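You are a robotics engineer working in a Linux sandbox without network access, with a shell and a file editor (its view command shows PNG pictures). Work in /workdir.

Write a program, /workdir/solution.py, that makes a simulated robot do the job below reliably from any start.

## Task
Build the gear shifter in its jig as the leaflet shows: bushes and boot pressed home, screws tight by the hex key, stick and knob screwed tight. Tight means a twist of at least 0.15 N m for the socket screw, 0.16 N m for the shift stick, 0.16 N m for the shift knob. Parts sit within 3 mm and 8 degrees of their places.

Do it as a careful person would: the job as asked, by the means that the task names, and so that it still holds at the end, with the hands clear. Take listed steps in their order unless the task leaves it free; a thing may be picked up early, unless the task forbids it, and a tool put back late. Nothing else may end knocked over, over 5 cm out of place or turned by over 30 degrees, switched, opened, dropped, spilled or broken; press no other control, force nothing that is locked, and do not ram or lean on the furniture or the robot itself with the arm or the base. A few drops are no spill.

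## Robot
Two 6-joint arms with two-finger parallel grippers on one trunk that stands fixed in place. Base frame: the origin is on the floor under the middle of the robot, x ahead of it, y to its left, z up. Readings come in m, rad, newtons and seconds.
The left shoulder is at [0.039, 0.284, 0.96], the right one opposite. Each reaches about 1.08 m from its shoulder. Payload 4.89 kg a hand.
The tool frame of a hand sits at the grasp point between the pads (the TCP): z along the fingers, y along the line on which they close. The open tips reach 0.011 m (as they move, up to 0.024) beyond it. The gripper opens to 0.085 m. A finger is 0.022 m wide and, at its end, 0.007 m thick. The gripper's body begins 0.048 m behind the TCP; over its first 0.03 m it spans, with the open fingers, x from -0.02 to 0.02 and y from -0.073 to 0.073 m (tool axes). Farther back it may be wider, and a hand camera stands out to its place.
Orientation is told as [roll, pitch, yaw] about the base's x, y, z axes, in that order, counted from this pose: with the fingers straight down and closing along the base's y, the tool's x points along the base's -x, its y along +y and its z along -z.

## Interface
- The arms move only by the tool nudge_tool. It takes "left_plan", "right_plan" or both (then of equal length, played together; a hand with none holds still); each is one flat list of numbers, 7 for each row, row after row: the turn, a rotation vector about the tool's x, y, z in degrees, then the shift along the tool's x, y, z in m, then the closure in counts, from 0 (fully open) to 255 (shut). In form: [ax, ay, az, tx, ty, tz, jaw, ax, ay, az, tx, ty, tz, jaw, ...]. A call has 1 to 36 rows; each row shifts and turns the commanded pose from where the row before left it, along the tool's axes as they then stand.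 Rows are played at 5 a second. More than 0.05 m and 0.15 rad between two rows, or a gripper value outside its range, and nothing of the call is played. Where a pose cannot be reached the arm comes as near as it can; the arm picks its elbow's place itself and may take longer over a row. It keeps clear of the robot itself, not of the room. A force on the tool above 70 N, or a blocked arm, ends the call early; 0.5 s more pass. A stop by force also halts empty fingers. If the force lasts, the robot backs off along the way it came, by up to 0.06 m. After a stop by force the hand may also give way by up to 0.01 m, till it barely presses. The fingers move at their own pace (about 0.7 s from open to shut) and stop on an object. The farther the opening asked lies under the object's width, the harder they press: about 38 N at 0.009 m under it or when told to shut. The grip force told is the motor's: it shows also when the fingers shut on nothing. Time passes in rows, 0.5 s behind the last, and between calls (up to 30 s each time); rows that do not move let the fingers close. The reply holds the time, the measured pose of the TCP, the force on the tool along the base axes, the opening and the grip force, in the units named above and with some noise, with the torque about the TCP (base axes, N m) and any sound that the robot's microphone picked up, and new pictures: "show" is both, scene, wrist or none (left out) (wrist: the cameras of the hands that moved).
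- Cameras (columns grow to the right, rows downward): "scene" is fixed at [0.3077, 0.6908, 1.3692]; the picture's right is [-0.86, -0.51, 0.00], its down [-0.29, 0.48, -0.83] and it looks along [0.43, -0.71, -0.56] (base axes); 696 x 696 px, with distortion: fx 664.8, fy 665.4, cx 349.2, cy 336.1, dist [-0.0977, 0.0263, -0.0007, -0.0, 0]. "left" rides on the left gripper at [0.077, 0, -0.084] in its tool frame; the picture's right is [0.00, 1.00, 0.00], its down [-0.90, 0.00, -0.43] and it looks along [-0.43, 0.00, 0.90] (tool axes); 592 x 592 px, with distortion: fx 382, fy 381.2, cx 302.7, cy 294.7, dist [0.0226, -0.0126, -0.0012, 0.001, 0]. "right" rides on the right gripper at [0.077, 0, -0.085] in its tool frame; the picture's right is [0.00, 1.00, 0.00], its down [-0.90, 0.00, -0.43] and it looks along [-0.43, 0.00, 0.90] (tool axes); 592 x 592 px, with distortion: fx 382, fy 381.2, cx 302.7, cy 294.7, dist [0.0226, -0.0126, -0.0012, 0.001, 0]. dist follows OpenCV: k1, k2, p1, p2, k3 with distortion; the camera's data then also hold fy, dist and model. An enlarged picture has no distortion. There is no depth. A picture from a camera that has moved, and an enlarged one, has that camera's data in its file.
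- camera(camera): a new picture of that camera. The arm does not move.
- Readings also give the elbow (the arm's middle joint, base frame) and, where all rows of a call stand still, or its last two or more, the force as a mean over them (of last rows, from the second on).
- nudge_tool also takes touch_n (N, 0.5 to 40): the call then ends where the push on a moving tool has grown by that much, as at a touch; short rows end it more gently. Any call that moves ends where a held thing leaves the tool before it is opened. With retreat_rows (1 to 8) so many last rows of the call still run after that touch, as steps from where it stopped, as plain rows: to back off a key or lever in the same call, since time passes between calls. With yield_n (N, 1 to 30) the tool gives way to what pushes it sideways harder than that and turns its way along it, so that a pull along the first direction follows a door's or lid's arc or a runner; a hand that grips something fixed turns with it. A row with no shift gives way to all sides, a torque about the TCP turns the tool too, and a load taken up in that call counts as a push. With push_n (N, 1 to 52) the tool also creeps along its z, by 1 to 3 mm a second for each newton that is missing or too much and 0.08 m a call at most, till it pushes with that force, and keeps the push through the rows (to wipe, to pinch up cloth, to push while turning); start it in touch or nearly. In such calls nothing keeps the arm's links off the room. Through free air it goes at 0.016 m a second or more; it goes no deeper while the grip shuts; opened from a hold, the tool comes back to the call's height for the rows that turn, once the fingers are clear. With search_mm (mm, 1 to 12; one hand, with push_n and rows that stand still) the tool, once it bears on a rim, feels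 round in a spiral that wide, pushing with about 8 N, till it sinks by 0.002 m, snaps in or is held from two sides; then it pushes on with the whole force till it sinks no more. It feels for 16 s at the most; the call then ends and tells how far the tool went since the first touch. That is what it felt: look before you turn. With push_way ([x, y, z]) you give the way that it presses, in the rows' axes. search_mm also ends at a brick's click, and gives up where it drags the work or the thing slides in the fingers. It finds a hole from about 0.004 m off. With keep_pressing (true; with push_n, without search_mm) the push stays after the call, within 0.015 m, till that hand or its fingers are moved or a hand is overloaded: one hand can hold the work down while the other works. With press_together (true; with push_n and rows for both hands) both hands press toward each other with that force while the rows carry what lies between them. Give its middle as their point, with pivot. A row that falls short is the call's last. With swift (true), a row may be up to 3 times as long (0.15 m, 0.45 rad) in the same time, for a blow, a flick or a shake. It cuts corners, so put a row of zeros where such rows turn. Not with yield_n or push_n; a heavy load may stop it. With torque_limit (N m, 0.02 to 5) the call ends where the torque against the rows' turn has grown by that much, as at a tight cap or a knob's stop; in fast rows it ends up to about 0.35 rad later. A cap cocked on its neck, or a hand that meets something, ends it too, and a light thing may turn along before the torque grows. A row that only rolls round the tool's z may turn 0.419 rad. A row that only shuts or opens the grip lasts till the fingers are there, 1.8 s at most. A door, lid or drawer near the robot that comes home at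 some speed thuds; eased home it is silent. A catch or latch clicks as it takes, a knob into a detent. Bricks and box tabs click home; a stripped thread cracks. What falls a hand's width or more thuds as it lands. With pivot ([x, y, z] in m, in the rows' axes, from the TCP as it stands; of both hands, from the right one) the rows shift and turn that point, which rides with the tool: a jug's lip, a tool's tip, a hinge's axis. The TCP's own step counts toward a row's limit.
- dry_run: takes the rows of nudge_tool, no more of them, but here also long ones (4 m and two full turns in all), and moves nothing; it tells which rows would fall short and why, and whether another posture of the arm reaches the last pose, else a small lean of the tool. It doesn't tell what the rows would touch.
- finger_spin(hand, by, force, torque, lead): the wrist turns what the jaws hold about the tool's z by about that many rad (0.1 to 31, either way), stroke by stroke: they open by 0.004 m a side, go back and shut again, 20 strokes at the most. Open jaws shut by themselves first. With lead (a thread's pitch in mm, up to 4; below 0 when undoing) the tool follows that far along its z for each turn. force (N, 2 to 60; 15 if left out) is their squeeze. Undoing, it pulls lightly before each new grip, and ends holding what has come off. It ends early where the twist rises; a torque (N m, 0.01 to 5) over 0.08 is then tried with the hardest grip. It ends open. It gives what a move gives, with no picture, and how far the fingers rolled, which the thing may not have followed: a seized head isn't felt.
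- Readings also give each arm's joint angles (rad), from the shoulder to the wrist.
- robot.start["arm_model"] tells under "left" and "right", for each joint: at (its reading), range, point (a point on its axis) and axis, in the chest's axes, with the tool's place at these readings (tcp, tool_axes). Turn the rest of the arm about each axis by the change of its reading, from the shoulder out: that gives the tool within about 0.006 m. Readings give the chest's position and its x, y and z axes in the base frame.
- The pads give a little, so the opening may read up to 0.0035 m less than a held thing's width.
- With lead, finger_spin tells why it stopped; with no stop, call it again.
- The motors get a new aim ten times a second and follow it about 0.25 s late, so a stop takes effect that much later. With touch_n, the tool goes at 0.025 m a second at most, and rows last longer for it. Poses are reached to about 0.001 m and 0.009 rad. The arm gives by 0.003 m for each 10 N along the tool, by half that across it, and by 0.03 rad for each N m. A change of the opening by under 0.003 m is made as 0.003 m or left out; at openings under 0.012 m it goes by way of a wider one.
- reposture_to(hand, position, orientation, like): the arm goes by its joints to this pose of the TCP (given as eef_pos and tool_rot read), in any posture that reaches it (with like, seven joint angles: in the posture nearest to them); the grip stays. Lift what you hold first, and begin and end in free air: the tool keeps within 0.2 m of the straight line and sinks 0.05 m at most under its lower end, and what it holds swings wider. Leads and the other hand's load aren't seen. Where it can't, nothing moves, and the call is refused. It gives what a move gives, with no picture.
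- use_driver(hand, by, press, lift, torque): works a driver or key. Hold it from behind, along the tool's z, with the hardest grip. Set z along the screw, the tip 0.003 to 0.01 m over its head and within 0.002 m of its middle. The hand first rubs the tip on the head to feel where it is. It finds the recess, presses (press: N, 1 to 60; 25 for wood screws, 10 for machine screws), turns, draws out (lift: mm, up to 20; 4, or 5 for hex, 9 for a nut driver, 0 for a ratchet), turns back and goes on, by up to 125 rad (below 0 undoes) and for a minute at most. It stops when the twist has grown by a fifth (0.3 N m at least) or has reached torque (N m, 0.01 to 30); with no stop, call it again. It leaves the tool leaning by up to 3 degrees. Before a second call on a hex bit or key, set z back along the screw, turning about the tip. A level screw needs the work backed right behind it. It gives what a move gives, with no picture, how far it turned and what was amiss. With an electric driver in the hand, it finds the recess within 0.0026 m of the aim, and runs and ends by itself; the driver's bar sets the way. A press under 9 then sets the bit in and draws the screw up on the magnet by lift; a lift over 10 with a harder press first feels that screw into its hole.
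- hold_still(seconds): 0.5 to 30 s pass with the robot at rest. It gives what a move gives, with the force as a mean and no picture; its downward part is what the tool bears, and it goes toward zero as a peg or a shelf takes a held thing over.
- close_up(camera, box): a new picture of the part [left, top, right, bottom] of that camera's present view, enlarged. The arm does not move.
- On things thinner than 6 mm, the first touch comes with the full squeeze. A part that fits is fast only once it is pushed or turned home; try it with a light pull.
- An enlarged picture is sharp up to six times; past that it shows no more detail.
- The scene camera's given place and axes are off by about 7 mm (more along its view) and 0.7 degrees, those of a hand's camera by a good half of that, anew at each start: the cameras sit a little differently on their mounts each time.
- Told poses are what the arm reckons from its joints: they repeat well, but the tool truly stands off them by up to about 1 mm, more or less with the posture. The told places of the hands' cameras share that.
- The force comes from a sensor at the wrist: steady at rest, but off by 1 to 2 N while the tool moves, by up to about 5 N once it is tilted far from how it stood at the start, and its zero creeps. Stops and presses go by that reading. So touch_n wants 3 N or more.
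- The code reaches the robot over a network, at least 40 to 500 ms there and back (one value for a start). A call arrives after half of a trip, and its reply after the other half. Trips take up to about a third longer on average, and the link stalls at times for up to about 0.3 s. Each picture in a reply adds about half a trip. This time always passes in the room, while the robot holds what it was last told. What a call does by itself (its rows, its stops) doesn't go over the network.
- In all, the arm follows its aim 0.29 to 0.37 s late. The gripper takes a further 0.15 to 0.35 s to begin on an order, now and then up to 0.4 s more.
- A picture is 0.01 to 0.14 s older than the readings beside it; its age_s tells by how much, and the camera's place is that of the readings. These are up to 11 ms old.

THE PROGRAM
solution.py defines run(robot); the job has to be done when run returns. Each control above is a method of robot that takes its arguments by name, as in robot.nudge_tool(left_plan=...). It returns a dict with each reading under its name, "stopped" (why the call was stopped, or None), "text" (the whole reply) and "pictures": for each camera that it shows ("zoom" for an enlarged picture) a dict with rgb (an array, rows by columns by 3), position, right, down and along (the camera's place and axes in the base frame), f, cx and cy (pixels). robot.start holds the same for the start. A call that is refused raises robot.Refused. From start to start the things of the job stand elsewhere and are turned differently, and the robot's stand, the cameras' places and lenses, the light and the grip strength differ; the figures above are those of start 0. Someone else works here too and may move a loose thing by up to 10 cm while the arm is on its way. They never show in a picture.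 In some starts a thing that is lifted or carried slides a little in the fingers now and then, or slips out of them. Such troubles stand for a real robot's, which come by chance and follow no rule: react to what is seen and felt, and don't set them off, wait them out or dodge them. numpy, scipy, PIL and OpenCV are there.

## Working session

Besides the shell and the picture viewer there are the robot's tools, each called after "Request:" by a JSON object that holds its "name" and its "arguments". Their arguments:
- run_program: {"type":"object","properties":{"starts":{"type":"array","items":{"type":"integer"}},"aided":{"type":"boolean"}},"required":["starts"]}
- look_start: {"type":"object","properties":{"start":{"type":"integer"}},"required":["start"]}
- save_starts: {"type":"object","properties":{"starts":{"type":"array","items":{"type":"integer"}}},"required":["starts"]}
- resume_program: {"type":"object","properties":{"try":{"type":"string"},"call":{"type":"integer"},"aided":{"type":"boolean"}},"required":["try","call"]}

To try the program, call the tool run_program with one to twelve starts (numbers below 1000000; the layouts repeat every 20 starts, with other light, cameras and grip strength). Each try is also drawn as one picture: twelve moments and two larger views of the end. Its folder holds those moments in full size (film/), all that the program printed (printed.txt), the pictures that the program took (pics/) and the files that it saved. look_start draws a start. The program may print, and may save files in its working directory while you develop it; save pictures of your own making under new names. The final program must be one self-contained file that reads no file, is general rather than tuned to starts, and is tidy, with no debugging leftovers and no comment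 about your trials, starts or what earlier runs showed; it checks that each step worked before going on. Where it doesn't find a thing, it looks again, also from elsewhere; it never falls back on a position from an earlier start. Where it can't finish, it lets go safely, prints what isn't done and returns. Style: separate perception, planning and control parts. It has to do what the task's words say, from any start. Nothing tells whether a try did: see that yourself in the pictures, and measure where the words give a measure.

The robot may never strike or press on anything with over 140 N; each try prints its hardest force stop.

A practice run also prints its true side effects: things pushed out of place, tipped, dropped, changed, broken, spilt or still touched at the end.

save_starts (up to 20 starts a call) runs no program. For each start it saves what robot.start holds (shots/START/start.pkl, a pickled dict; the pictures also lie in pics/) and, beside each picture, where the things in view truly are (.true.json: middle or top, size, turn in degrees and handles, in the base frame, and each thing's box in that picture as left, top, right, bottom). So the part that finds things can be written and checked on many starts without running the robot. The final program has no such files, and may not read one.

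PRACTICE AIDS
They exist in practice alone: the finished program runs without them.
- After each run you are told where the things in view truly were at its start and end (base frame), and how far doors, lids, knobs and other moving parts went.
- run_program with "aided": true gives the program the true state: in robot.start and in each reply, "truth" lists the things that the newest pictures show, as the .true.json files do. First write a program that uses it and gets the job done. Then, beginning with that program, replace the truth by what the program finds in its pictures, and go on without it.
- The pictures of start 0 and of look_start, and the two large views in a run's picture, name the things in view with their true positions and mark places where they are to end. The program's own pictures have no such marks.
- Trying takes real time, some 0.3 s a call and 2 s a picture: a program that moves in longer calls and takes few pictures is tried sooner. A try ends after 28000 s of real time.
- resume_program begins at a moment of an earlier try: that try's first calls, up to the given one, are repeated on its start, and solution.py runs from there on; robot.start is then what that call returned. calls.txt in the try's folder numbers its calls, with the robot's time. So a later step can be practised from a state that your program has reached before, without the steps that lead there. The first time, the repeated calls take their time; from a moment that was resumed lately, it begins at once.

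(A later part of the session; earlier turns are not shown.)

View /workdir/view/scall.png

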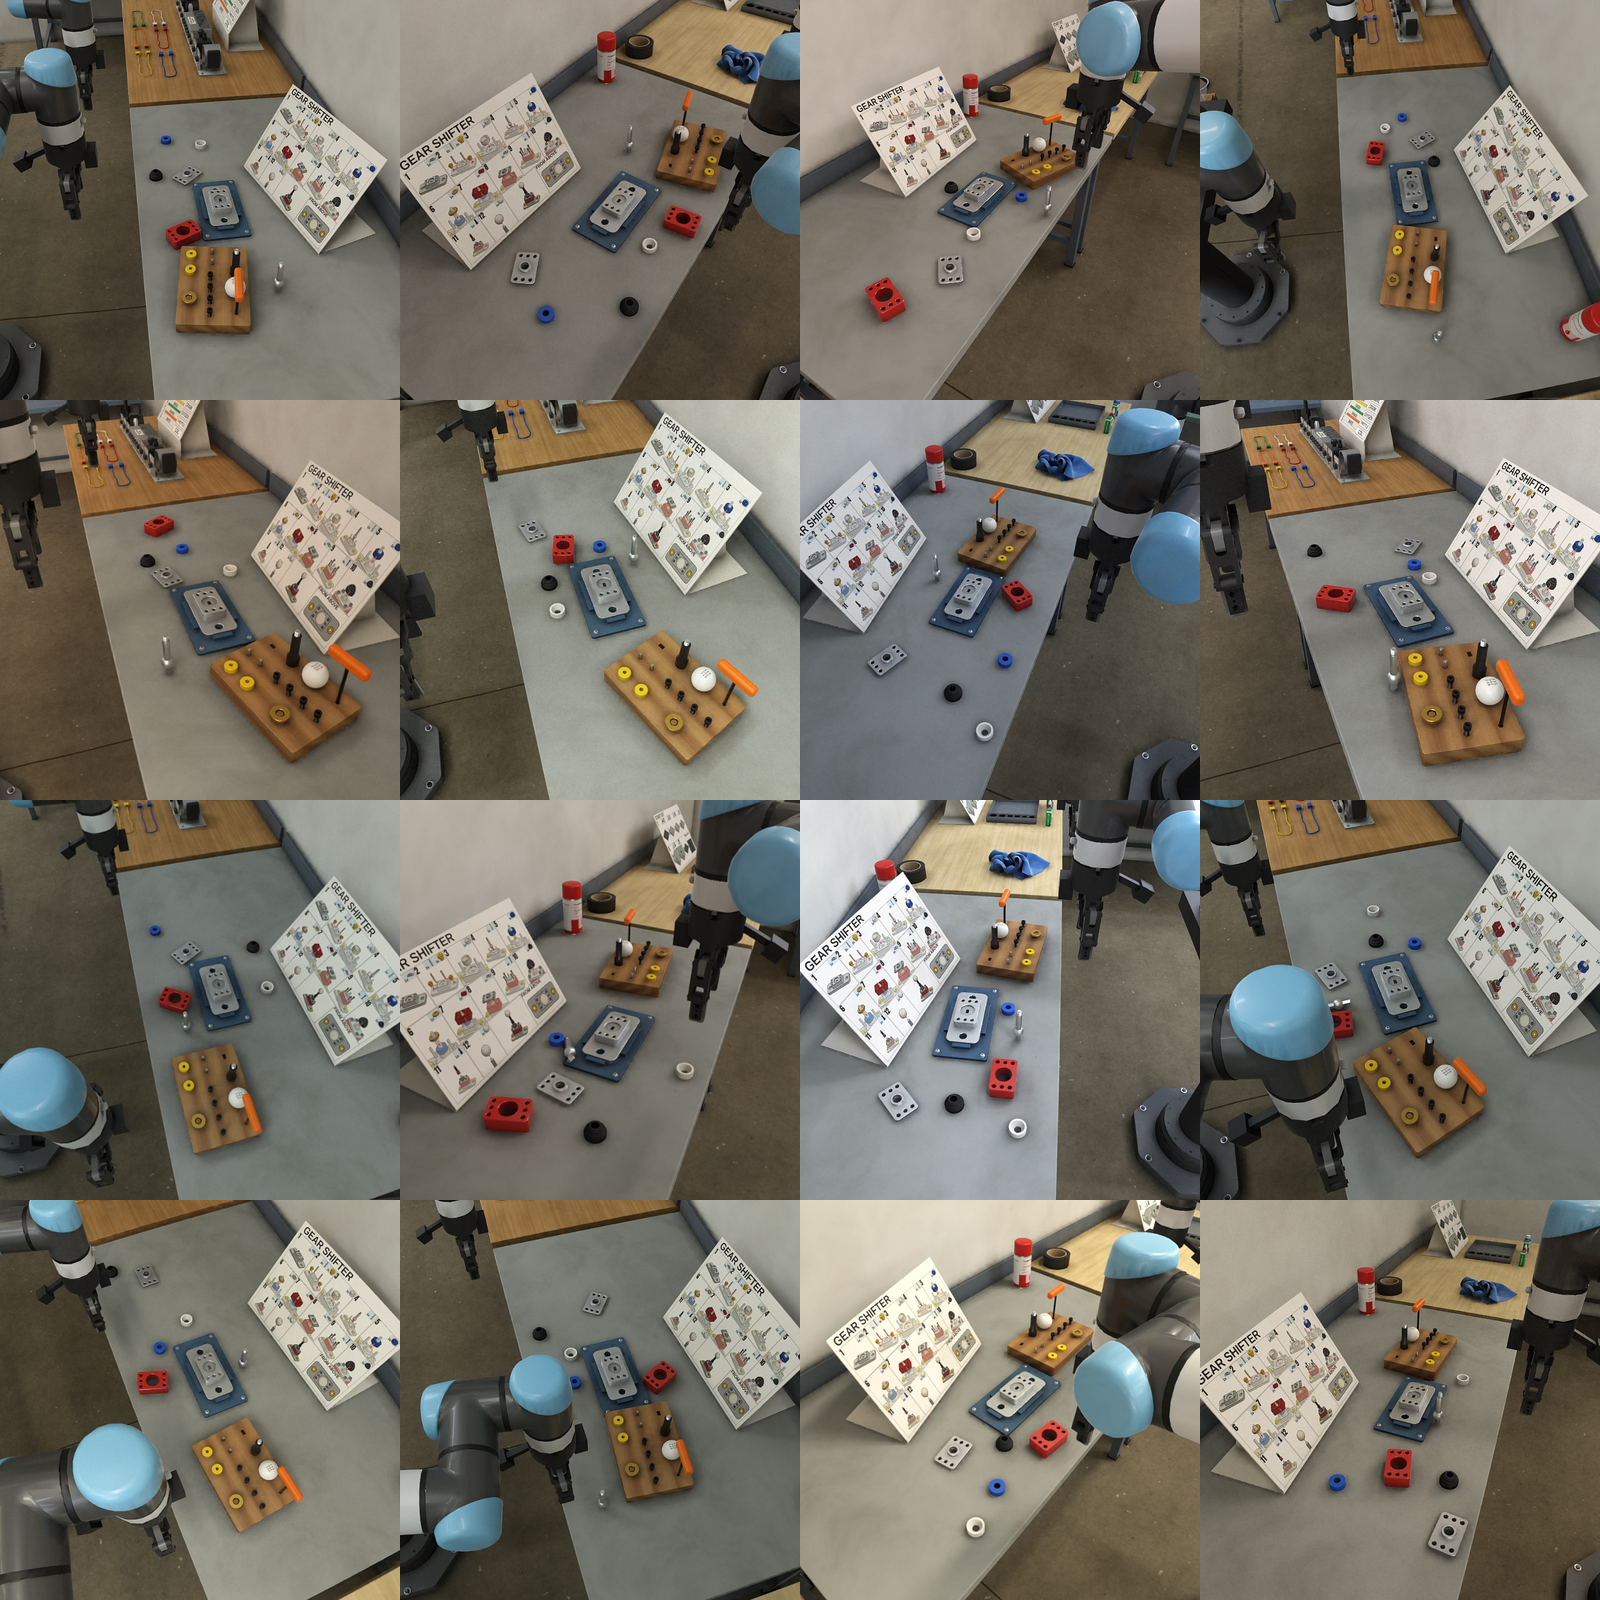

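```bash
cd /workdir; cat > solution.py <<'E'
import numpy as np, os, sys
from scipy.spatial.transform import Rotation as Rot
R0=np.diag([-1.,1,-1])
def Rof(rpy): return Rot.from_euler('xyz',rpy).as_matrix()@R0
def goto(robot,st,hand,p,R,jaw=0,show='none'):
    p0=np.array(st[hand+'_eef_pos']);Rc=Rof(st[hand+'_tool_rot'])
    rv=Rot.from_matrix(Rc.T@R).as_rotvec()
    n=int(max(1,np.ceil(np.linalg.norm(p-p0)/0.04),np.ceil(np.linalg.norm(rv)/0.14)))
    rows=[];Rk=Rc
    for i in range(n):
        rows+=list(np.degrees(rv/n))+list(Rk.T@(p-p0)/n)+[jaw]
        Rk=Rk@Rot.from_rotvec(rv/n).as_matrix()
    r=robot.nudge_tool(**{hand+'_plan':[float(x) for x in rows]},show=show)
    print('goto',p,r[hand+'_eef_pos'],r[hand+'_tool_rot'],r['stopped'])
    return r
def run(robot):
    print(os.getcwd(),os.listdir('.'),sys.path, __file__)
    print([x for x in dir(robot) if not x.startswith('__')])
    st=robot.start
    r=robot.close_up(camera='scene',box=[70,110,380,470]); print(r['text'])
    print({k:v for k,v in r['pictures']['zoom'].items() if k!='rgb'}, r['pictures']['zoom']['rgb'].shape)
    st=goto(robot,st,'left',np.array([0.88,0.03,1.02]),Rof([0,-0.45,0]),show='wrist'); print(st['text'])
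    for box in ([0,0,592,592],[100,100,300,300],[300,100,500,300],[100,250,300,450],[300,250,500,450]):
        robot.close_up(camera='left',box=box)
E
```

```text
(no output)
```

Request:
{"name": "run_program", "arguments": {"starts": [2]}}

```text
start 2: the program ran to its end; ended at 4 s after 7 calls; force stops 0; side effects: none; picture: runs/002_start2/film.png
truly, at the start (base frame, m): dowel pin middle [0.836, -0.218, 0.767], turned -112.0 degrees; dowel pin middle [0.824, -0.25, 0.767], turned -112.0 degrees; white pivot cup middle [0.707, -0.042, 0.748], turned -115.0 degrees; blue pivot cap middle [0.908, 0.409, 0.747], turned -139.0 degrees; ball lever middle [0.738, -0.136, 0.79], turned -92.0 degrees; brass thrust ring middle [0.733, -0.338, 0.785], turned -112.0 degrees; red collar middle [0.837, 0.257, 0.756], turned -104.0 degrees; retainer plate middle [0.684, 0.052, 0.747], turned -130.0 degrees; yellow mount bush middle [0.784, -0.208, 0.773], turned -112.0 degrees; yellow mount bush middle [0.766, -0.254, 0.773], turned -112.0 degrees; socket screw middle [0.801, -0.295, 0.77], turned -112.0 degrees; socket screw middle [0.789, -0.328, 0.77], turned -112.0 degrees; socket screw middle [0.776, -0.36, 0.77], turned -112.0 degrees; socket screw middle [0.763, -0.393, 0.77], turned -112.0 degrees; dust boot middle [0.743, 0.223, 0.752], turned -53.0 degrees; shift stick middle [0.865, -0.299, 0.816], turned -112.0 degrees
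truly, at the end (base frame, m): dowel pin middle [0.836, -0.218, 0.767], turned -112.0 degrees; dowel pin middle [0.824, -0.25, 0.767], turned -112.0 degrees; white pivot cup middle [0.707, -0.042, 0.748], turned -115.0 degrees; blue pivot cap middle [0.908, 0.409, 0.747], turned -139.0 degrees; ball lever middle [0.738, -0.136, 0.79], turned -92.0 degrees; brass thrust ring middle [0.733, -0.338, 0.785], turned -112.0 degrees; red collar middle [0.837, 0.257, 0.756], turned -104.0 degrees; retainer plate middle [0.684, 0.052, 0.747], turned -130.0 degrees; yellow mount bush middle [0.784, -0.208, 0.773], turned -112.0 degrees; yellow mount bush middle [0.766, -0.254, 0.773], turned -112.0 degrees; socket screw middle [0.801, -0.295, 0.77], turned -112.0 degrees; socket screw middle [0.789, -0.328, 0.77], turned -112.0 degrees; socket screw middle [0.776, -0.36, 0.77], turned -112.0 degrees; socket screw middle [0.763, -0.393, 0.77], turned -112.0 degrees; dust boot middle [0.743, 0.223, 0.752], turned -53.0 degrees; shift stick middle [0.865, -0.299, 0.816], turned -112.0 degrees
['Refused', '_answer', '_n', 'start']
1.90 times; it has an f, cx and cy of its own
{'position': array([0.5324, 0.7994, 1.3832]), 'right': array([-0.9001, -0.4357,  0.    ]), 'down': array([-0.2422,  0.5003, -0.8313]), 'along': array([ 0.3622, -0.7482, -0.5558]), 'f': 1489.0, 'cx': 589.0, 'cy': 437.5, 'age_s': 0.094} (696, 696, 3)
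goto [0.88 0.03 1.02] [0.8796, 0.0296, 1.0209] [-0.002, -0.445, 0.002] None
time_s: 2.9
left_eef_pos: [0.8796, 0.0296, 1.0209]
left_tool_rot: [-0.002, -0.445, 0.002]
left_contact_force: [0.3, -0.3, 0.6]
left_wrist_torque: [0.06, 0.01, -0.04]
left_opening: 0.0851
left_grip_force: 0.1
left_joint angles: [0.333, 0.862, 0.0, 0.808, 2.094, 1.712, 0.305]
left_elbow: [0.363, 0.308, 1.237]
right_eef_pos: [0.5697, -0.2687, 1.0272]
right_tool_rot: [0.0, 0.002, -0.003]
right_contact_force: [-0.2, 0.1, -0.4]
right_wrist_torque: [-0.02, -0.02, 0.02]
right_opening: 0.0851
right_grip_force: 0.1
right_joint angles: [0.035, 0.094, 0.0, 1.772, 1.864, 1.571, 0.037]
right_elbow: [0.0999, -0.412, 1.3831]
left joints allow a turn about the tool's z of: [3.316, -2.618]
chest position: [0.0002, -0.0002, 0.9601]
chest axes: [[1.0, -0.0001, 0.0001], [0.0001, 1.0, 0.0001], [-0.0001, -0.0001, 1.0]]
```

```bash
cd /workdir; ls -la runs/002_start2 runs/002_start2/pics; cat runs/002_start2/calls.txt
```

```text
runs/002_start2:
total 688
drwxr-xr-x 4 agent agent   4096 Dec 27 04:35 .
drwxr-xr-x 3 agent agent   4096 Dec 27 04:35 ..
-rw-r--r-- 1 agent agent    121 Jan  1  1970 calls.txt
drwxr-xr-x 2 agent agent   4096 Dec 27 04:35 film
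-rw-r--r-- 1 agent agent 673307 Jan  1  1970 film.png
drwxr-xr-x 2 agent agent   4096 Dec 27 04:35 pics
-rw-r--r-- 1 agent agent   1692 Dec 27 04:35 printed.txt
-rw-r--r-- 1 agent agent   1311 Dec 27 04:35 solution.py

runs/002_start2/pics:
total 5232
drwxr-xr-x 2 agent agent   4096 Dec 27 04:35 .
drwxr-xr-x 4 agent agent   4096 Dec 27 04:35 ..
-rw-r--r-- 1 agent agent    272 Jan  1  1970 000_left.json
-rw-r--r-- 1 agent agent 486276 Jan  1  1970 000_left.png
-rw-r--r-- 1 agent agent    275 Jan  1  1970 000_right.json
-rw-r--r-- 1 agent agent 430423 Jan  1  1970 000_right.png
-rw-r--r-- 1 agent agent    276 Jan  1  1970 000_scene.json
-rw-r--r-- 1 agent agent 593927 Jan  1  1970 000_scene.png
-rw-r--r-- 1 agent agent    200 Jan  1  1970 001_zoom.json
-rw-r--r-- 1 agent agent 644995 Jan  1  1970 001_zoom.png
-rw-r--r-- 1 agent agent    275 Jan  1  1970 002_left.json
-rw-r--r-- 1 agent agent 519844 Jan  1  1970 002_left.png
-rw-r--r-- 1 agent agent    197 Jan  1  1970 003_zoom.json
-rw-r--r-- 1 agent agent 532296 Jan  1  1970 003_zoom.png
-rw-r--r-- 1 agent agent    198 Jan  1  1970 004_zoom.json
-rw-r--r-- 1 agent agent 504246 Jan  1  1970 004_zoom.png
-rw-r--r-- 1 agent agent    194 Jan  1  1970 005_zoom.json
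-rw-r--r-- 1 agent agent 498878 Jan  1  1970 005_zoom.png
-rw-r--r-- 1 agent agent    197 Jan  1  1970 006_zoom.json
-rw-r--r-- 1 agent agent 537128 Jan  1  1970 006_zoom.png
-rw-r--r-- 1 agent agent    197 Jan  1  1970 007_zoom.json
-rw-r--r-- 1 agent agent 539878 Jan  1  1970 007_zoom.png
1 0.1 s close_up
2 2.9 s nudge_tool
3 3.0 s close_up
4 3.2 s close_up
5 3.4 s close_up
6 3.5 s close_up
7 3.6 s close_up
```

View /workdir/runs/002_start2/pics/001_zoom.png

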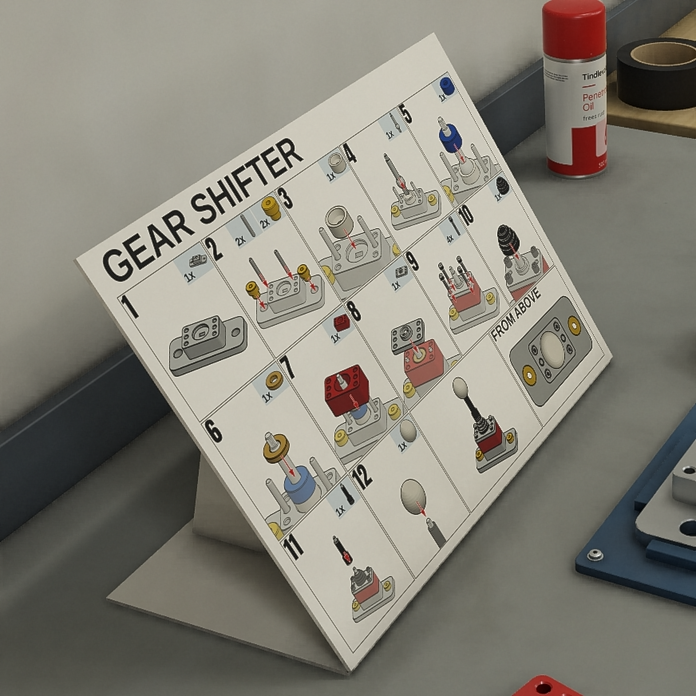

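View /workdir/runs/002_start2/pics/002_left.png

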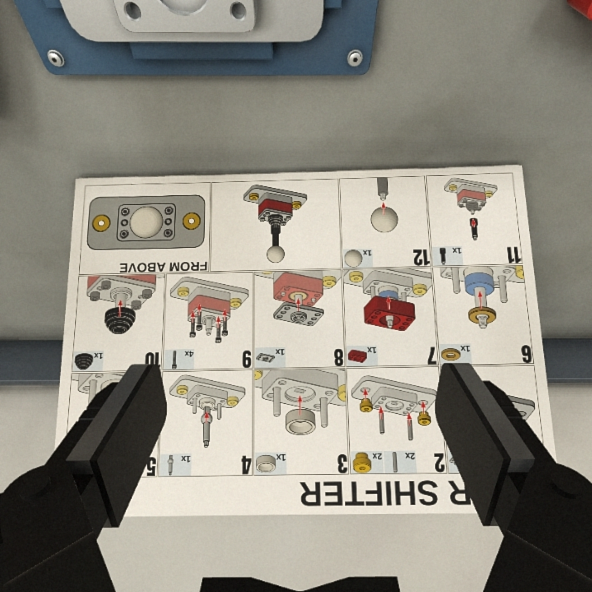

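```bash
cd /workdir; python3 -c "
from PIL import Image
im=Image.new('RGB',(592*2,592*2))
for i,n in enumerate([7,6,5,4]):
    im.paste(Image.open(f'runs/002_start2/pics/00{n}_zoom.png').rotate(180),((i%2)*592,(i//2)*592))
im.save('view/a.png')
"
```

```text
(no output)
```

View /workdir/view/a.png

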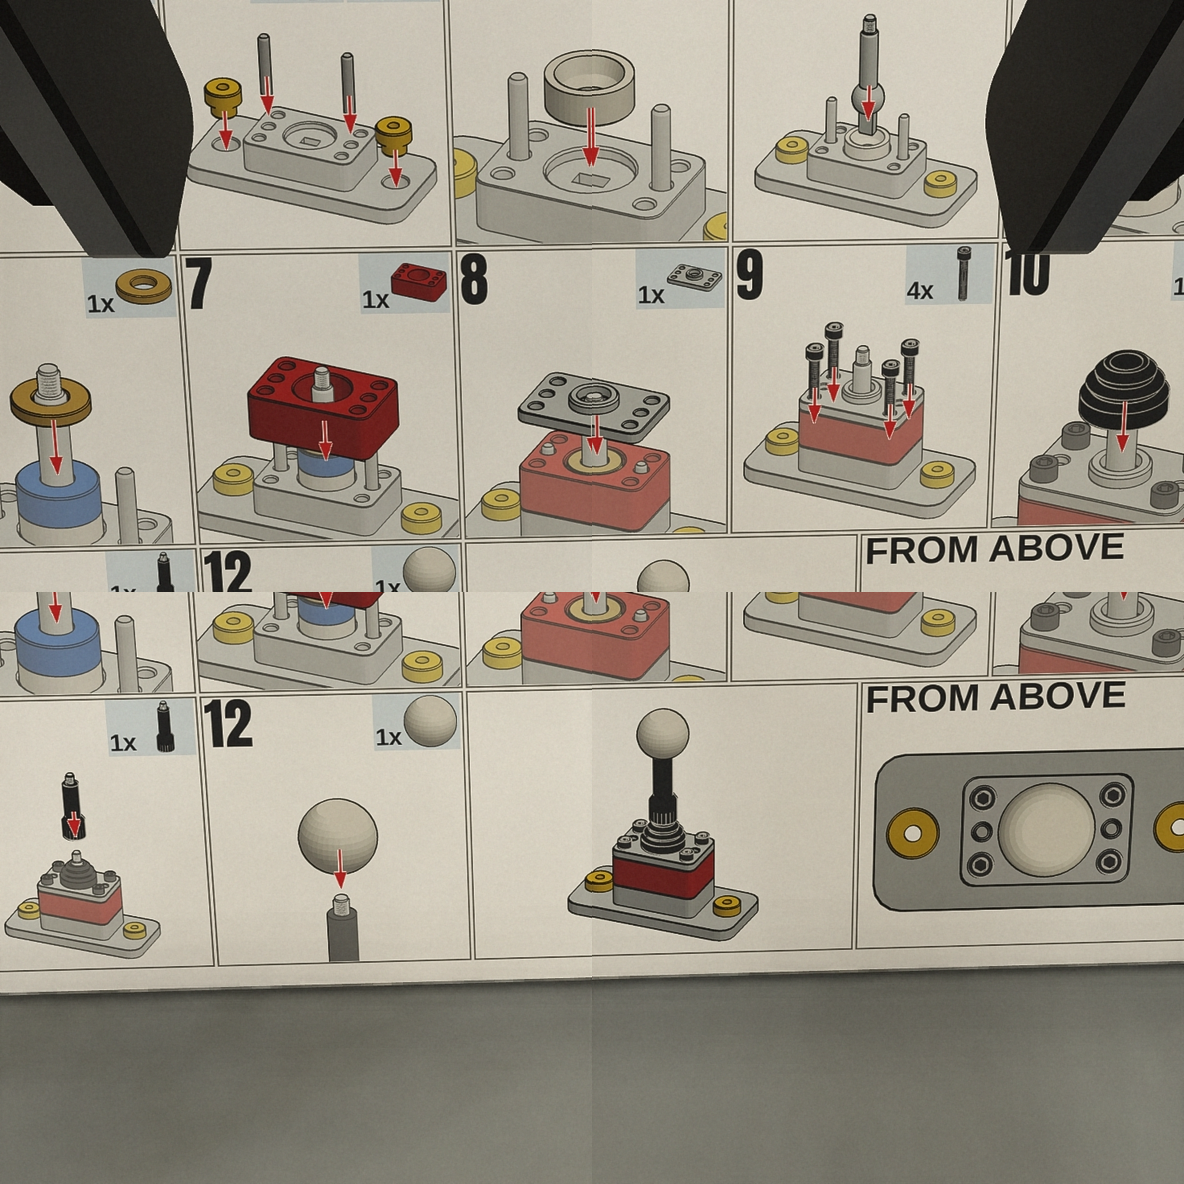

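```bash
cd /workdir; cat > devlib.py <<'E'
import numpy as np, os, sys
from scipy.spatial.transform import Rotation as Rot
R0=np.diag([-1.,1,-1])
def Rof(rpy): return Rot.from_euler('xyz',rpy).as_matrix()@R0
def goto(robot,st,hand,p,R,jaw=0,show='none',**kw):
    p=np.array(p,float)
    p0=np.array(st[hand+'_eef_pos']);Rc=Rof(st[hand+'_tool_rot'])
    rv=Rot.from_matrix(Rc.T@R).as_rotvec()
    n=int(max(1,np.ceil(np.linalg.norm(p-p0)/0.04),np.ceil(np.linalg.norm(rv)/0.14)))
    rows=[];Rk=Rc
    for i in range(n):
        rows+=list(np.degrees(rv/n))+list(Rk.T@(p-p0)/n)+[jaw]
        Rk=Rk@Rot.from_rotvec(rv/n).as_matrix()
    r=robot.nudge_tool(**{hand+'_plan':[float(x) for x in rows]},show=show,**kw)
    print('goto',p.round(4),r[hand+'_eef_pos'],r[hand+'_tool_rot'],r['stopped'])
    return r
def proj(pic,P):
    d=np.array(P)-pic['position']
    z=d@pic['along']
    return pic['cx']+pic['f']*(d@pic['right'])/z, pic['cy']+pic['f']*(d@pic['down'])/z, z
def zoom(robot,st,cam,P,size):
    pic=st['pictures'][cam]
    u,v,z=proj(pic,P); h=pic['f']*size/z/2
    W=pic['rgb'].shape[0]
    return robot.close_up(camera=cam,box=[int(max(0,u-h)),int(max(0,v-h)),int(min(W,u+h)),int(min(W,v+h))])
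CAM=np.array([0.077,0,-0.0845]); AL=np.array([-0.4315,0,0.9021])
def look(robot,st,hand,P,dist,rpy):
    R=Rof(rpy)
    p=np.array(P)-R@(CAM+AL*dist)
    return goto(robot,st,hand,p,R,show='wrist')
E
cat > solution.py <<'E'
import sys; sys.path.insert(0,'/workdir')
from devlib import *
def run(robot):
    st=robot.start
    print(st['truth'])
    T={t['name']:t for t in (st['truth']['things'] if isinstance(st['truth'],dict) else st['truth'])}
    for n in ['white pivot cup','blue pivot cap','red collar','retainer plate','dust boot']:
        P=T[n]['centre']
        st=look(robot,st,'left',P,0.2,[0,0.446,0]); zoom(robot,st,'left',P,0.12 if n[0]=='r' else 0.07)
        st=look(robot,st,'left',P,0.2,[0,-0.3,0]); zoom(robot,st,'left',P,0.12 if n[0]=='r' else 0.07)
    P=[0.84,0.02,0.77]
    st=look(robot,st,'left',P,0.22,[0,0.446,0]); zoom(robot,st,'left',P,0.12)
    st=look(robot,st,'left',P,0.22,[0,-0.3,0]); zoom(robot,st,'left',P,0.22)
    st=goto(robot,st,'left',[0.6,0.3,1.05],Rof([0,0,0]))
    P=[0.81,-0.31,0.78]
    st=look(robot,st,'right',P,0.30,[0,0.446,0]); zoom(robot,st,'right',P,0.28)
    st=look(robot,st,'right',P,0.30,[0,-0.5,0]); zoom(robot,st,'right',P,0.28)
    zoom(robot,st,'right',[0.86,-0.3,0.82],0.12)
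    zoom(robot,st,'right',[0.84,-0.38,0.85],0.16)
    zoom(robot,st,'right',[0.80,-0.22,0.79],0.09)
    zoom(robot,st,'right',[0.76,-0.35,0.79],0.09)
    st=goto(robot,st,'right',[0.6,-0.2,1.05],Rof([0,0,0]))
    P=T['ball lever']['centre']
    st=look(robot,st,'right',P,0.22,[0,-0.7,0]); zoom(robot,st,'right',P,0.12)
    st=look(robot,st,'right',P,0.22,[0,-0.7,1.2]); zoom(robot,st,'right',P,0.12)
    print(st['truth'])
E
```

```text
(no output)
```

Request:
{"name": "run_program", "arguments": {"starts": [2], "aided": true}}

```text
start 2: the program ran to its end; ended at 44 s after 38 calls; force stops 0; side effects: none; picture: runs/003_start2/film.png
truly, at the start (base frame, m): dowel pin middle [0.836, -0.218, 0.767], turned -112.0 degrees; dowel pin middle [0.824, -0.25, 0.767], turned -112.0 degrees; white pivot cup middle [0.707, -0.042, 0.748], turned -115.0 degrees; blue pivot cap middle [0.908, 0.409, 0.747], turned -139.0 degrees; ball lever middle [0.738, -0.136, 0.79], turned -92.0 degrees; brass thrust ring middle [0.733, -0.338, 0.785], turned -112.0 degrees; red collar middle [0.837, 0.257, 0.756], turned -104.0 degrees; retainer plate middle [0.684, 0.052, 0.747], turned -130.0 degrees; yellow mount bush middle [0.784, -0.208, 0.773], turned -112.0 degrees; yellow mount bush middle [0.766, -0.254, 0.773], turned -112.0 degrees; socket screw middle [0.801, -0.295, 0.77], turned -112.0 degrees; socket screw middle [0.789, -0.328, 0.77], turned -112.0 degrees; socket screw middle [0.776, -0.36, 0.77], turned -112.0 degrees; socket screw middle [0.763, -0.393, 0.77], turned -112.0 degrees; dust boot middle [0.743, 0.223, 0.752], turned -53.0 degrees; shift stick middle [0.865, -0.299, 0.816], turned -112.0 degrees
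truly, at the end (base frame, m): dowel pin middle [0.836, -0.218, 0.767], turned -112.0 degrees; dowel pin middle [0.824, -0.25, 0.767], turned -112.0 degrees; white pivot cup middle [0.707, -0.042, 0.748], turned -115.0 degrees; blue pivot cap middle [0.908, 0.409, 0.747], turned -139.0 degrees; ball lever middle [0.738, -0.136, 0.79], turned -92.0 degrees; brass thrust ring middle [0.733, -0.338, 0.785], turned -112.0 degrees; red collar middle [0.837, 0.257, 0.756], turned -104.0 degrees; retainer plate middle [0.684, 0.052, 0.747], turned -130.0 degrees; yellow mount bush middle [0.784, -0.208, 0.773], turned -112.0 degrees; yellow mount bush middle [0.766, -0.254, 0.773], turned -112.0 degrees; socket screw middle [0.801, -0.295, 0.77], turned -112.0 degrees; socket screw middle [0.789, -0.328, 0.77], turned -112.0 degrees; socket screw middle [0.763, -0.393, 0.77], turned -112.0 degrees; dust boot middle [0.743, 0.223, 0.752], turned -53.0 degrees; shift stick middle [0.865, -0.299, 0.816], turned -112.0 degrees; shift knob middle [0.841, -0.354, 0.795], turned -112.0 degrees
9 -0.136   0.8656] [0.6508, -0.1363, 0.8659] [0.002, -0.693, -0.002] None
goto [ 0.7064 -0.2172  0.8656] [0.7066, -0.2177, 0.8646] [-0.004, -0.702, 1.202] None
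[{'name': 'dowel pin', 'centre': [0.836, -0.218, 0.767], 'size': [0.008, 0.008, 0.046], 'yaw': -112.0, 'tilt': 0, 'foot_top_z': [0.744, 0.79]}, {'name': 'dowel pin', 'centre': [0.824, -0.25, 0.767], 'size': [0.008, 0.008, 0.046], 'yaw': -112.0, 'tilt': 0, 'foot_top_z': [0.744, 0.79]}, {'name': 'white pivot cup', 'centre': [0.707, -0.042, 0.748], 'size': [0.036, 0.036, 0.015], 'yaw': -115.0, 'tilt': 0, 'foot_top_z': [0.74, 0.755]}, {'name': 'blue pivot cap', 'centre': [0.908, 0.409, 0.747], 'size': [0.036, 0.036, 0.015], 'yaw': -139.0, 'tilt': 0, 'foot_top_z': [0.74, 0.755]}, {'name': 'ball lever', 'centre': [0.738, -0.136, 0.79], 'size': [0.026, 0.026, 0.101], 'yaw': -92.0, 'tilt': 0, 'foot_top_z': [0.74, 0.841]}, {'name': 'brass thrust ring', 'centre': [0.733, -0.338, 0.785], 'size': [0.034, 0.034, 0.006], 'yaw': -112.0, 'tilt': 0, 'foot_top_z': [0.782, 0.788]}, {'name': 'red collar', 'centre': [0.837, 0.257, 0.756], 'size': [0.084, 0.056, 0.031], 'yaw': -104.0, 'tilt': 0, 'foot_top_z': [0.74, 0.771]}, {'name': 'retainer plate', 'centre': [0.684, 0.052, 0.747], 'size': [0.084, 0.056, 0.014], 'yaw': -130.0, 'tilt': 0, 'foot_top_z': [0.74, 0.754]}, {'name': 'yellow mount bush', 'centre': [0.784, -0.208, 0.773], 'size': [0.026, 0.026, 0.021], 'yaw': -112.0, 'tilt': 0, 'foot_top_z': [0.763, 0.784]}, {'name': 'yellow mount bush', 'centre': [0.766, -0.254, 0.773], 'size': [0.026, 0.026, 0.021], 'yaw': -112.0, 'tilt': 0, 'foot_top_z': [0.763, 0.784]}, {'name': 'socket screw', 'centre': [0.801, -0.295, 0.77], 'size': [0.013, 0.013, 0.053], 'yaw': -112.0, 'tilt': 0, 'foot_top_z': [0.744, 0.797]}, {'name': 'socket screw', 'centre': [0.789, -0.328, 0.77], 'size': [0.013, 0.013, 0.053], 'yaw': -112.0, 'tilt': 0, 'foot_top_z': [0.744, 0.797]}, {'name': 'socket screw', 'centre': [0.776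, -0.36, 0.77], 'size': [0.013, 0.013, 0.053], 'yaw': -112.0, 'tilt': 0, 'foot_top_z': [0.744, 0.797]}, {'name': 'socket screw', 'centre': [0.763, -0.393, 0.77], 'size': [0.013, 0.013, 0.053], 'yaw': -112.0, 'tilt': 0, 'foot_top_z': [0.744, 0.797]}, {'name': 'dust boot', 'centre': [0.743, 0.223, 0.752], 'size': [0.042, 0.042, 0.025], 'yaw': -53.0, 'tilt': 0, 'foot_top_z': [0.74, 0.765]}, {'name': 'shift stick', 'centre': [0.865, -0.299, 0.816], 'size': [0.026, 0.026, 0.084], 'yaw': -112.0, 'tilt': 0, 'foot_top_z': [0.774, 0.858]}]
```

```bash
cd /workdir; cat > montage.py <<'E'
import sys,glob
from PIL import Image, ImageDraw
# usage: montage.py out cols size files...
out,cols,size=sys.argv[1],int(sys.argv[2]),int(sys.argv[3]); fs=sys.argv[4:]
rows=(len(fs)+cols-1)//cols
im=Image.new('RGB',(cols*size,rows*size))
for i,f in enumerate(fs):
    a=Image.open(f).convert('RGB'); a.thumbnail((size,size),Image.LANCZOS)
    if max(a.size)<size: k=size/max(a.size); a=a.resize((int(a.size[0]*k),int(a.size[1]*k)),Image.LANCZOS)
    ImageDraw.Draw(a).text((3,3),f.split('/')[-1],fill=(255,0,255))
    im.paste(a,((i%cols)*size,(i//cols)*size))
im.save(out)
E
ls runs/003_start2/pics/*zoom.png | wc -l; python3 montage.py view/a.png 4 400 $(ls runs/003_start2/pics/*zoom.png | head -12); python3 montage.py view/b.png 3 520 $(ls runs/003_start2/pics/*zoom.png | tail -8)
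```

```text
20
```

View /workdir/view/a.png

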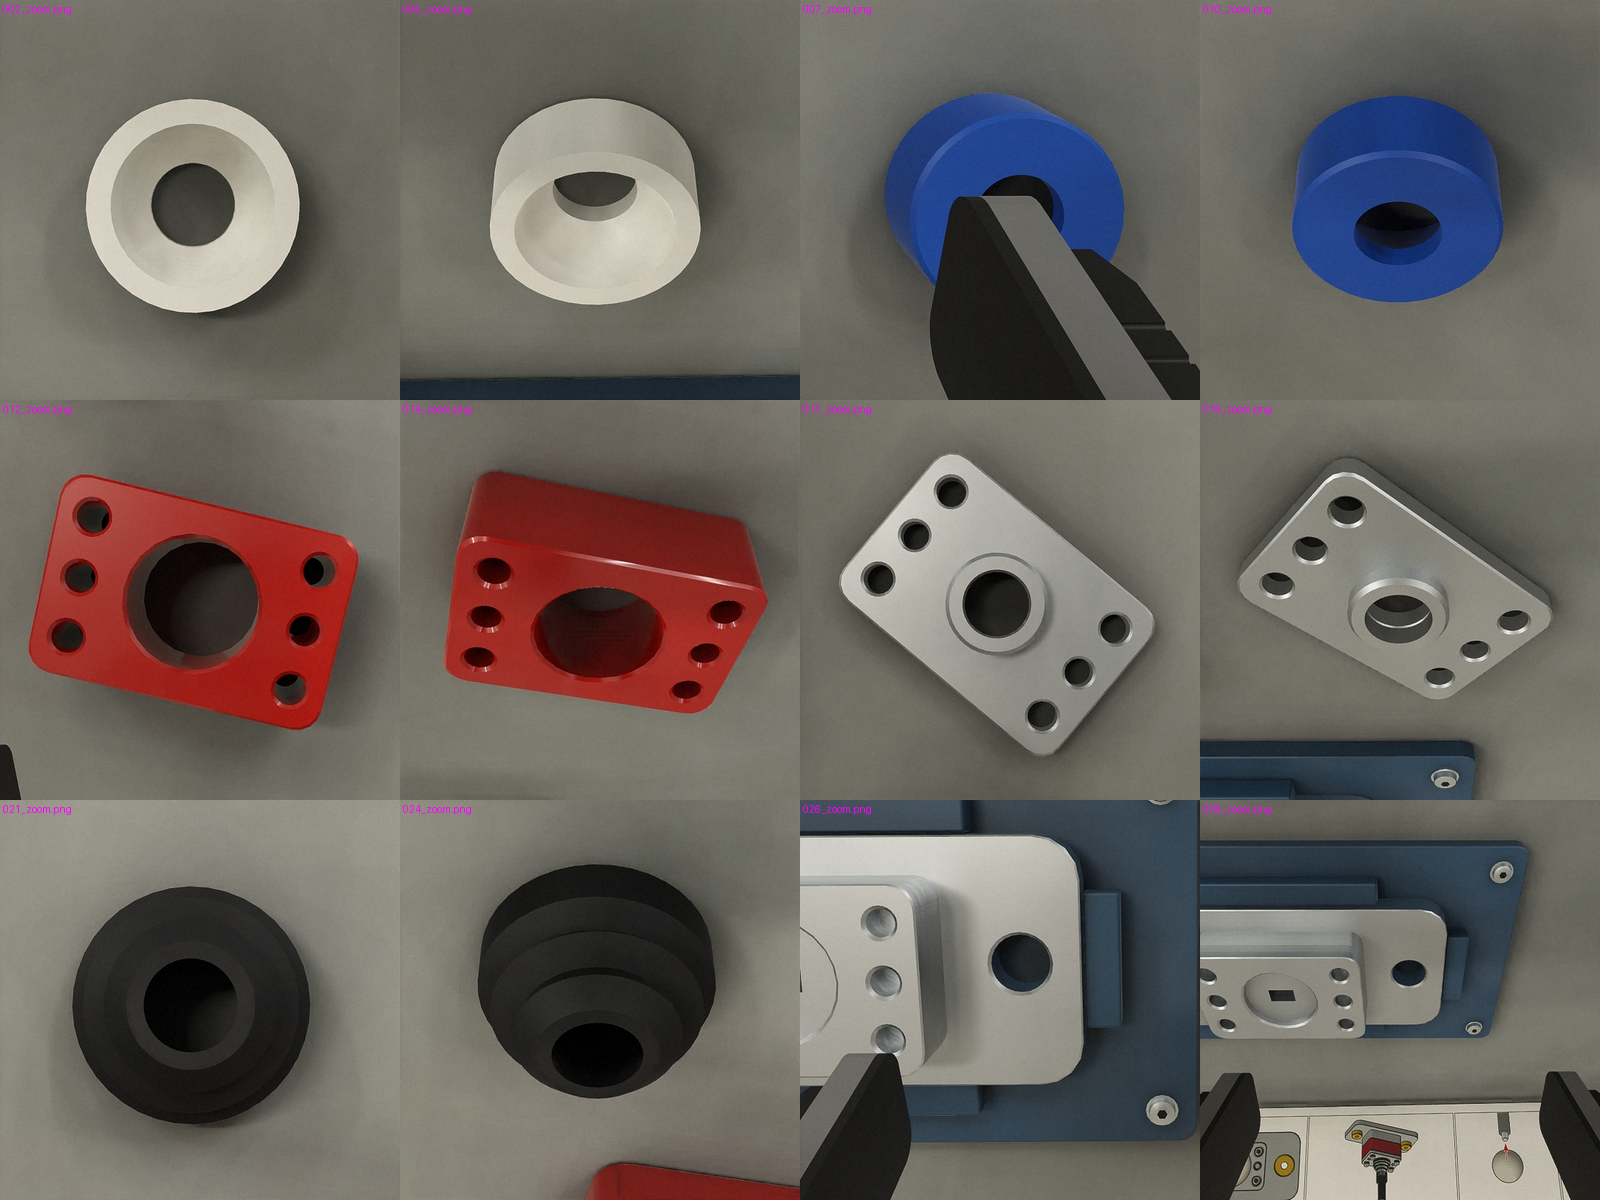

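View /workdir/view/b.png

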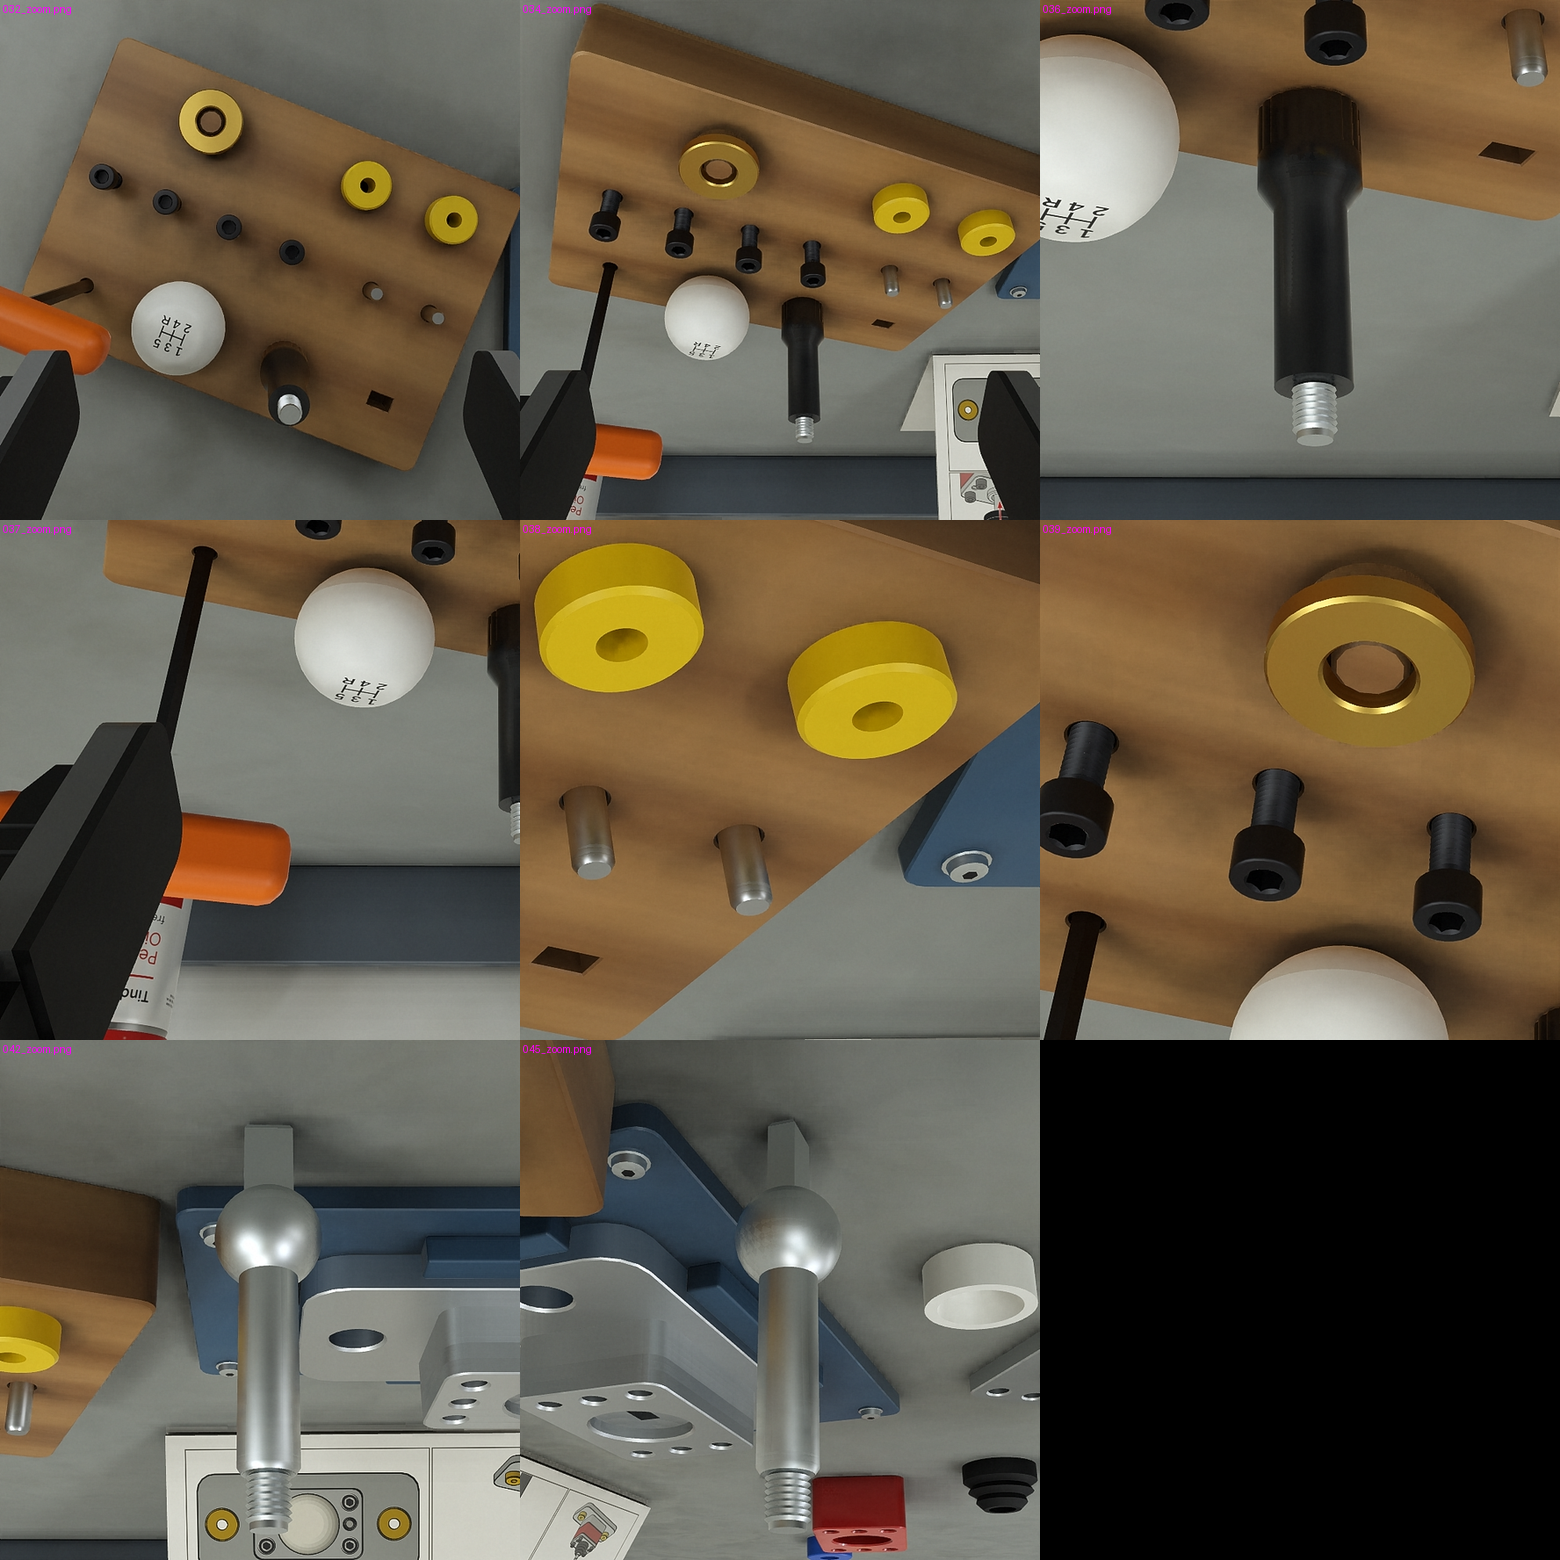

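```bash
cd /workdir
cat > jigs.py <<'E'
import pickle,cv2,numpy as np
from PIL import Image
def ortho(pic,z,x0=0.55,x1=1.2,y0=-0.6,y1=0.55,res=0.001):
    xs=np.arange(x1,x0,-res); ys=np.arange(y1,y0,-res)
    X,Y=np.meshgrid(xs,ys,indexing='ij')
    d=np.stack([X,Y,np.full_like(X,z)],-1)-pic['position']
    w=d@pic['along']; a=d@pic['right']/w; b=d@pic['down']/w
    k1,k2,p1,p2,k3=pic['dist']; r2=a*a+b*b; g=1+k1*r2+k2*r2*r2
    u=pic['cx']+pic['f']*(a*g+2*p1*a*b+p2*(r2+2*a*a)); v=pic['cy']+pic['fy']*(b*g+p1*(r2+2*b*b)+2*p2*a*b)
    u[r2>1.5]=-1
    return cv2.remap(pic['rgb'],u.astype('f4'),v.astype('f4'),cv2.INTER_LINEAR),X,Y
if __name__=='__main__':
  ims=[]
  for s in range(20):
    d=pickle.load(open(f'shots/{s}/start.pkl','rb'))
    im,X,Y=ortho(d['pictures']['scene'],0.75)
    f=im.astype(float)+1
    m=(f[...,2]/f[...,0]>1.45)&(f[...,1]/f[...,0]>1.2)&(f[...,2]/f[...,1]<1.6)&(f[...,1]<125)&(X>0.65)&(X<1.02)&(abs(Y)<0.25)
    m=cv2.morphologyEx(m.astype('u1'),cv2.MORPH_OPEN,np.ones((5,5)))
    n,l,st,c=cv2.connectedComponentsWithStats(cv2.dilate(m,np.ones((9,9))))
    k=1+np.argmax(st[1:,4]); mm=(l==k)&(m>0)
    r=cv2.minAreaRect((np.stack([X[mm],Y[mm]],1)*1000).astype('f4'))
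    x,y=np.array(r[0])/1000
    print(s,np.round(r[0]),np.round(r[1]),round(r[2]),'dL %.3f dR %.3f'%(np.hypot(x-.06,y-.42),np.hypot(x-.06,y+.42)))
    ims.append(cv2.resize(im,None,fx=0.34,fy=0.34,interpolation=cv2.INTER_AREA))
  Image.fromarray(np.vstack([np.hstack(ims[i:i+4]) for i in range(0,20,4)])).save('view/a.png')
E
python3 jigs.py
```

```text
0 [840. 103.] [133. 182.] 1 dL 0.842 dR 0.939
1 [775.  68.] [157.  90.] 60 dL 0.797 dR 0.865
2 [825. -30.] [128. 247.] 1 dL 0.887 dR 0.859
3 [910.  -2.] [242. 129.] 90 dL 0.949 dR 0.947
4 [868.  29.] [129. 250.] 0 dL 0.898 dR 0.924
5 [782.  98.] [166.  94.] 63 dL 0.791 dR 0.889
6 [882.  10.] [247. 125.] 90 dL 0.918 dR 0.927
7 [821.  53.] [240. 128.] 90 dL 0.845 dR 0.896
8 [ 858. -110.] [140.  86.] 25 dL 0.958 dR 0.856
9 [833. -36.] [132. 249.] 0 dL 0.898 dR 0.863
10 [890. -38.] [246. 132.] 90 dL 0.948 dR 0.914
11 [806.  58.] [131. 247.] 1 dL 0.829 dR 0.886
12 [884.   4.] [248. 132.] 90 dL 0.923 dR 0.927
13 [819.  30.] [125. 240.] 1 dL 0.853 dR 0.882
14 [832. 109.] [132. 247.] 0 dL 0.832 dR 0.936
15 [836.  24.] [130. 247.] 0 dL 0.871 dR 0.894
16 [863. -45.] [129. 242.] 1 dL 0.928 dR 0.886
17 [839.  19.] [237. 132.] 89 dL 0.876 dR 0.894
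18 [849.  26.] [151.  28.] 90 dL 0.882 dR 0.907
19 [863. -40.] [116.  50.] 52 dL 0.925 dR 0.888
```

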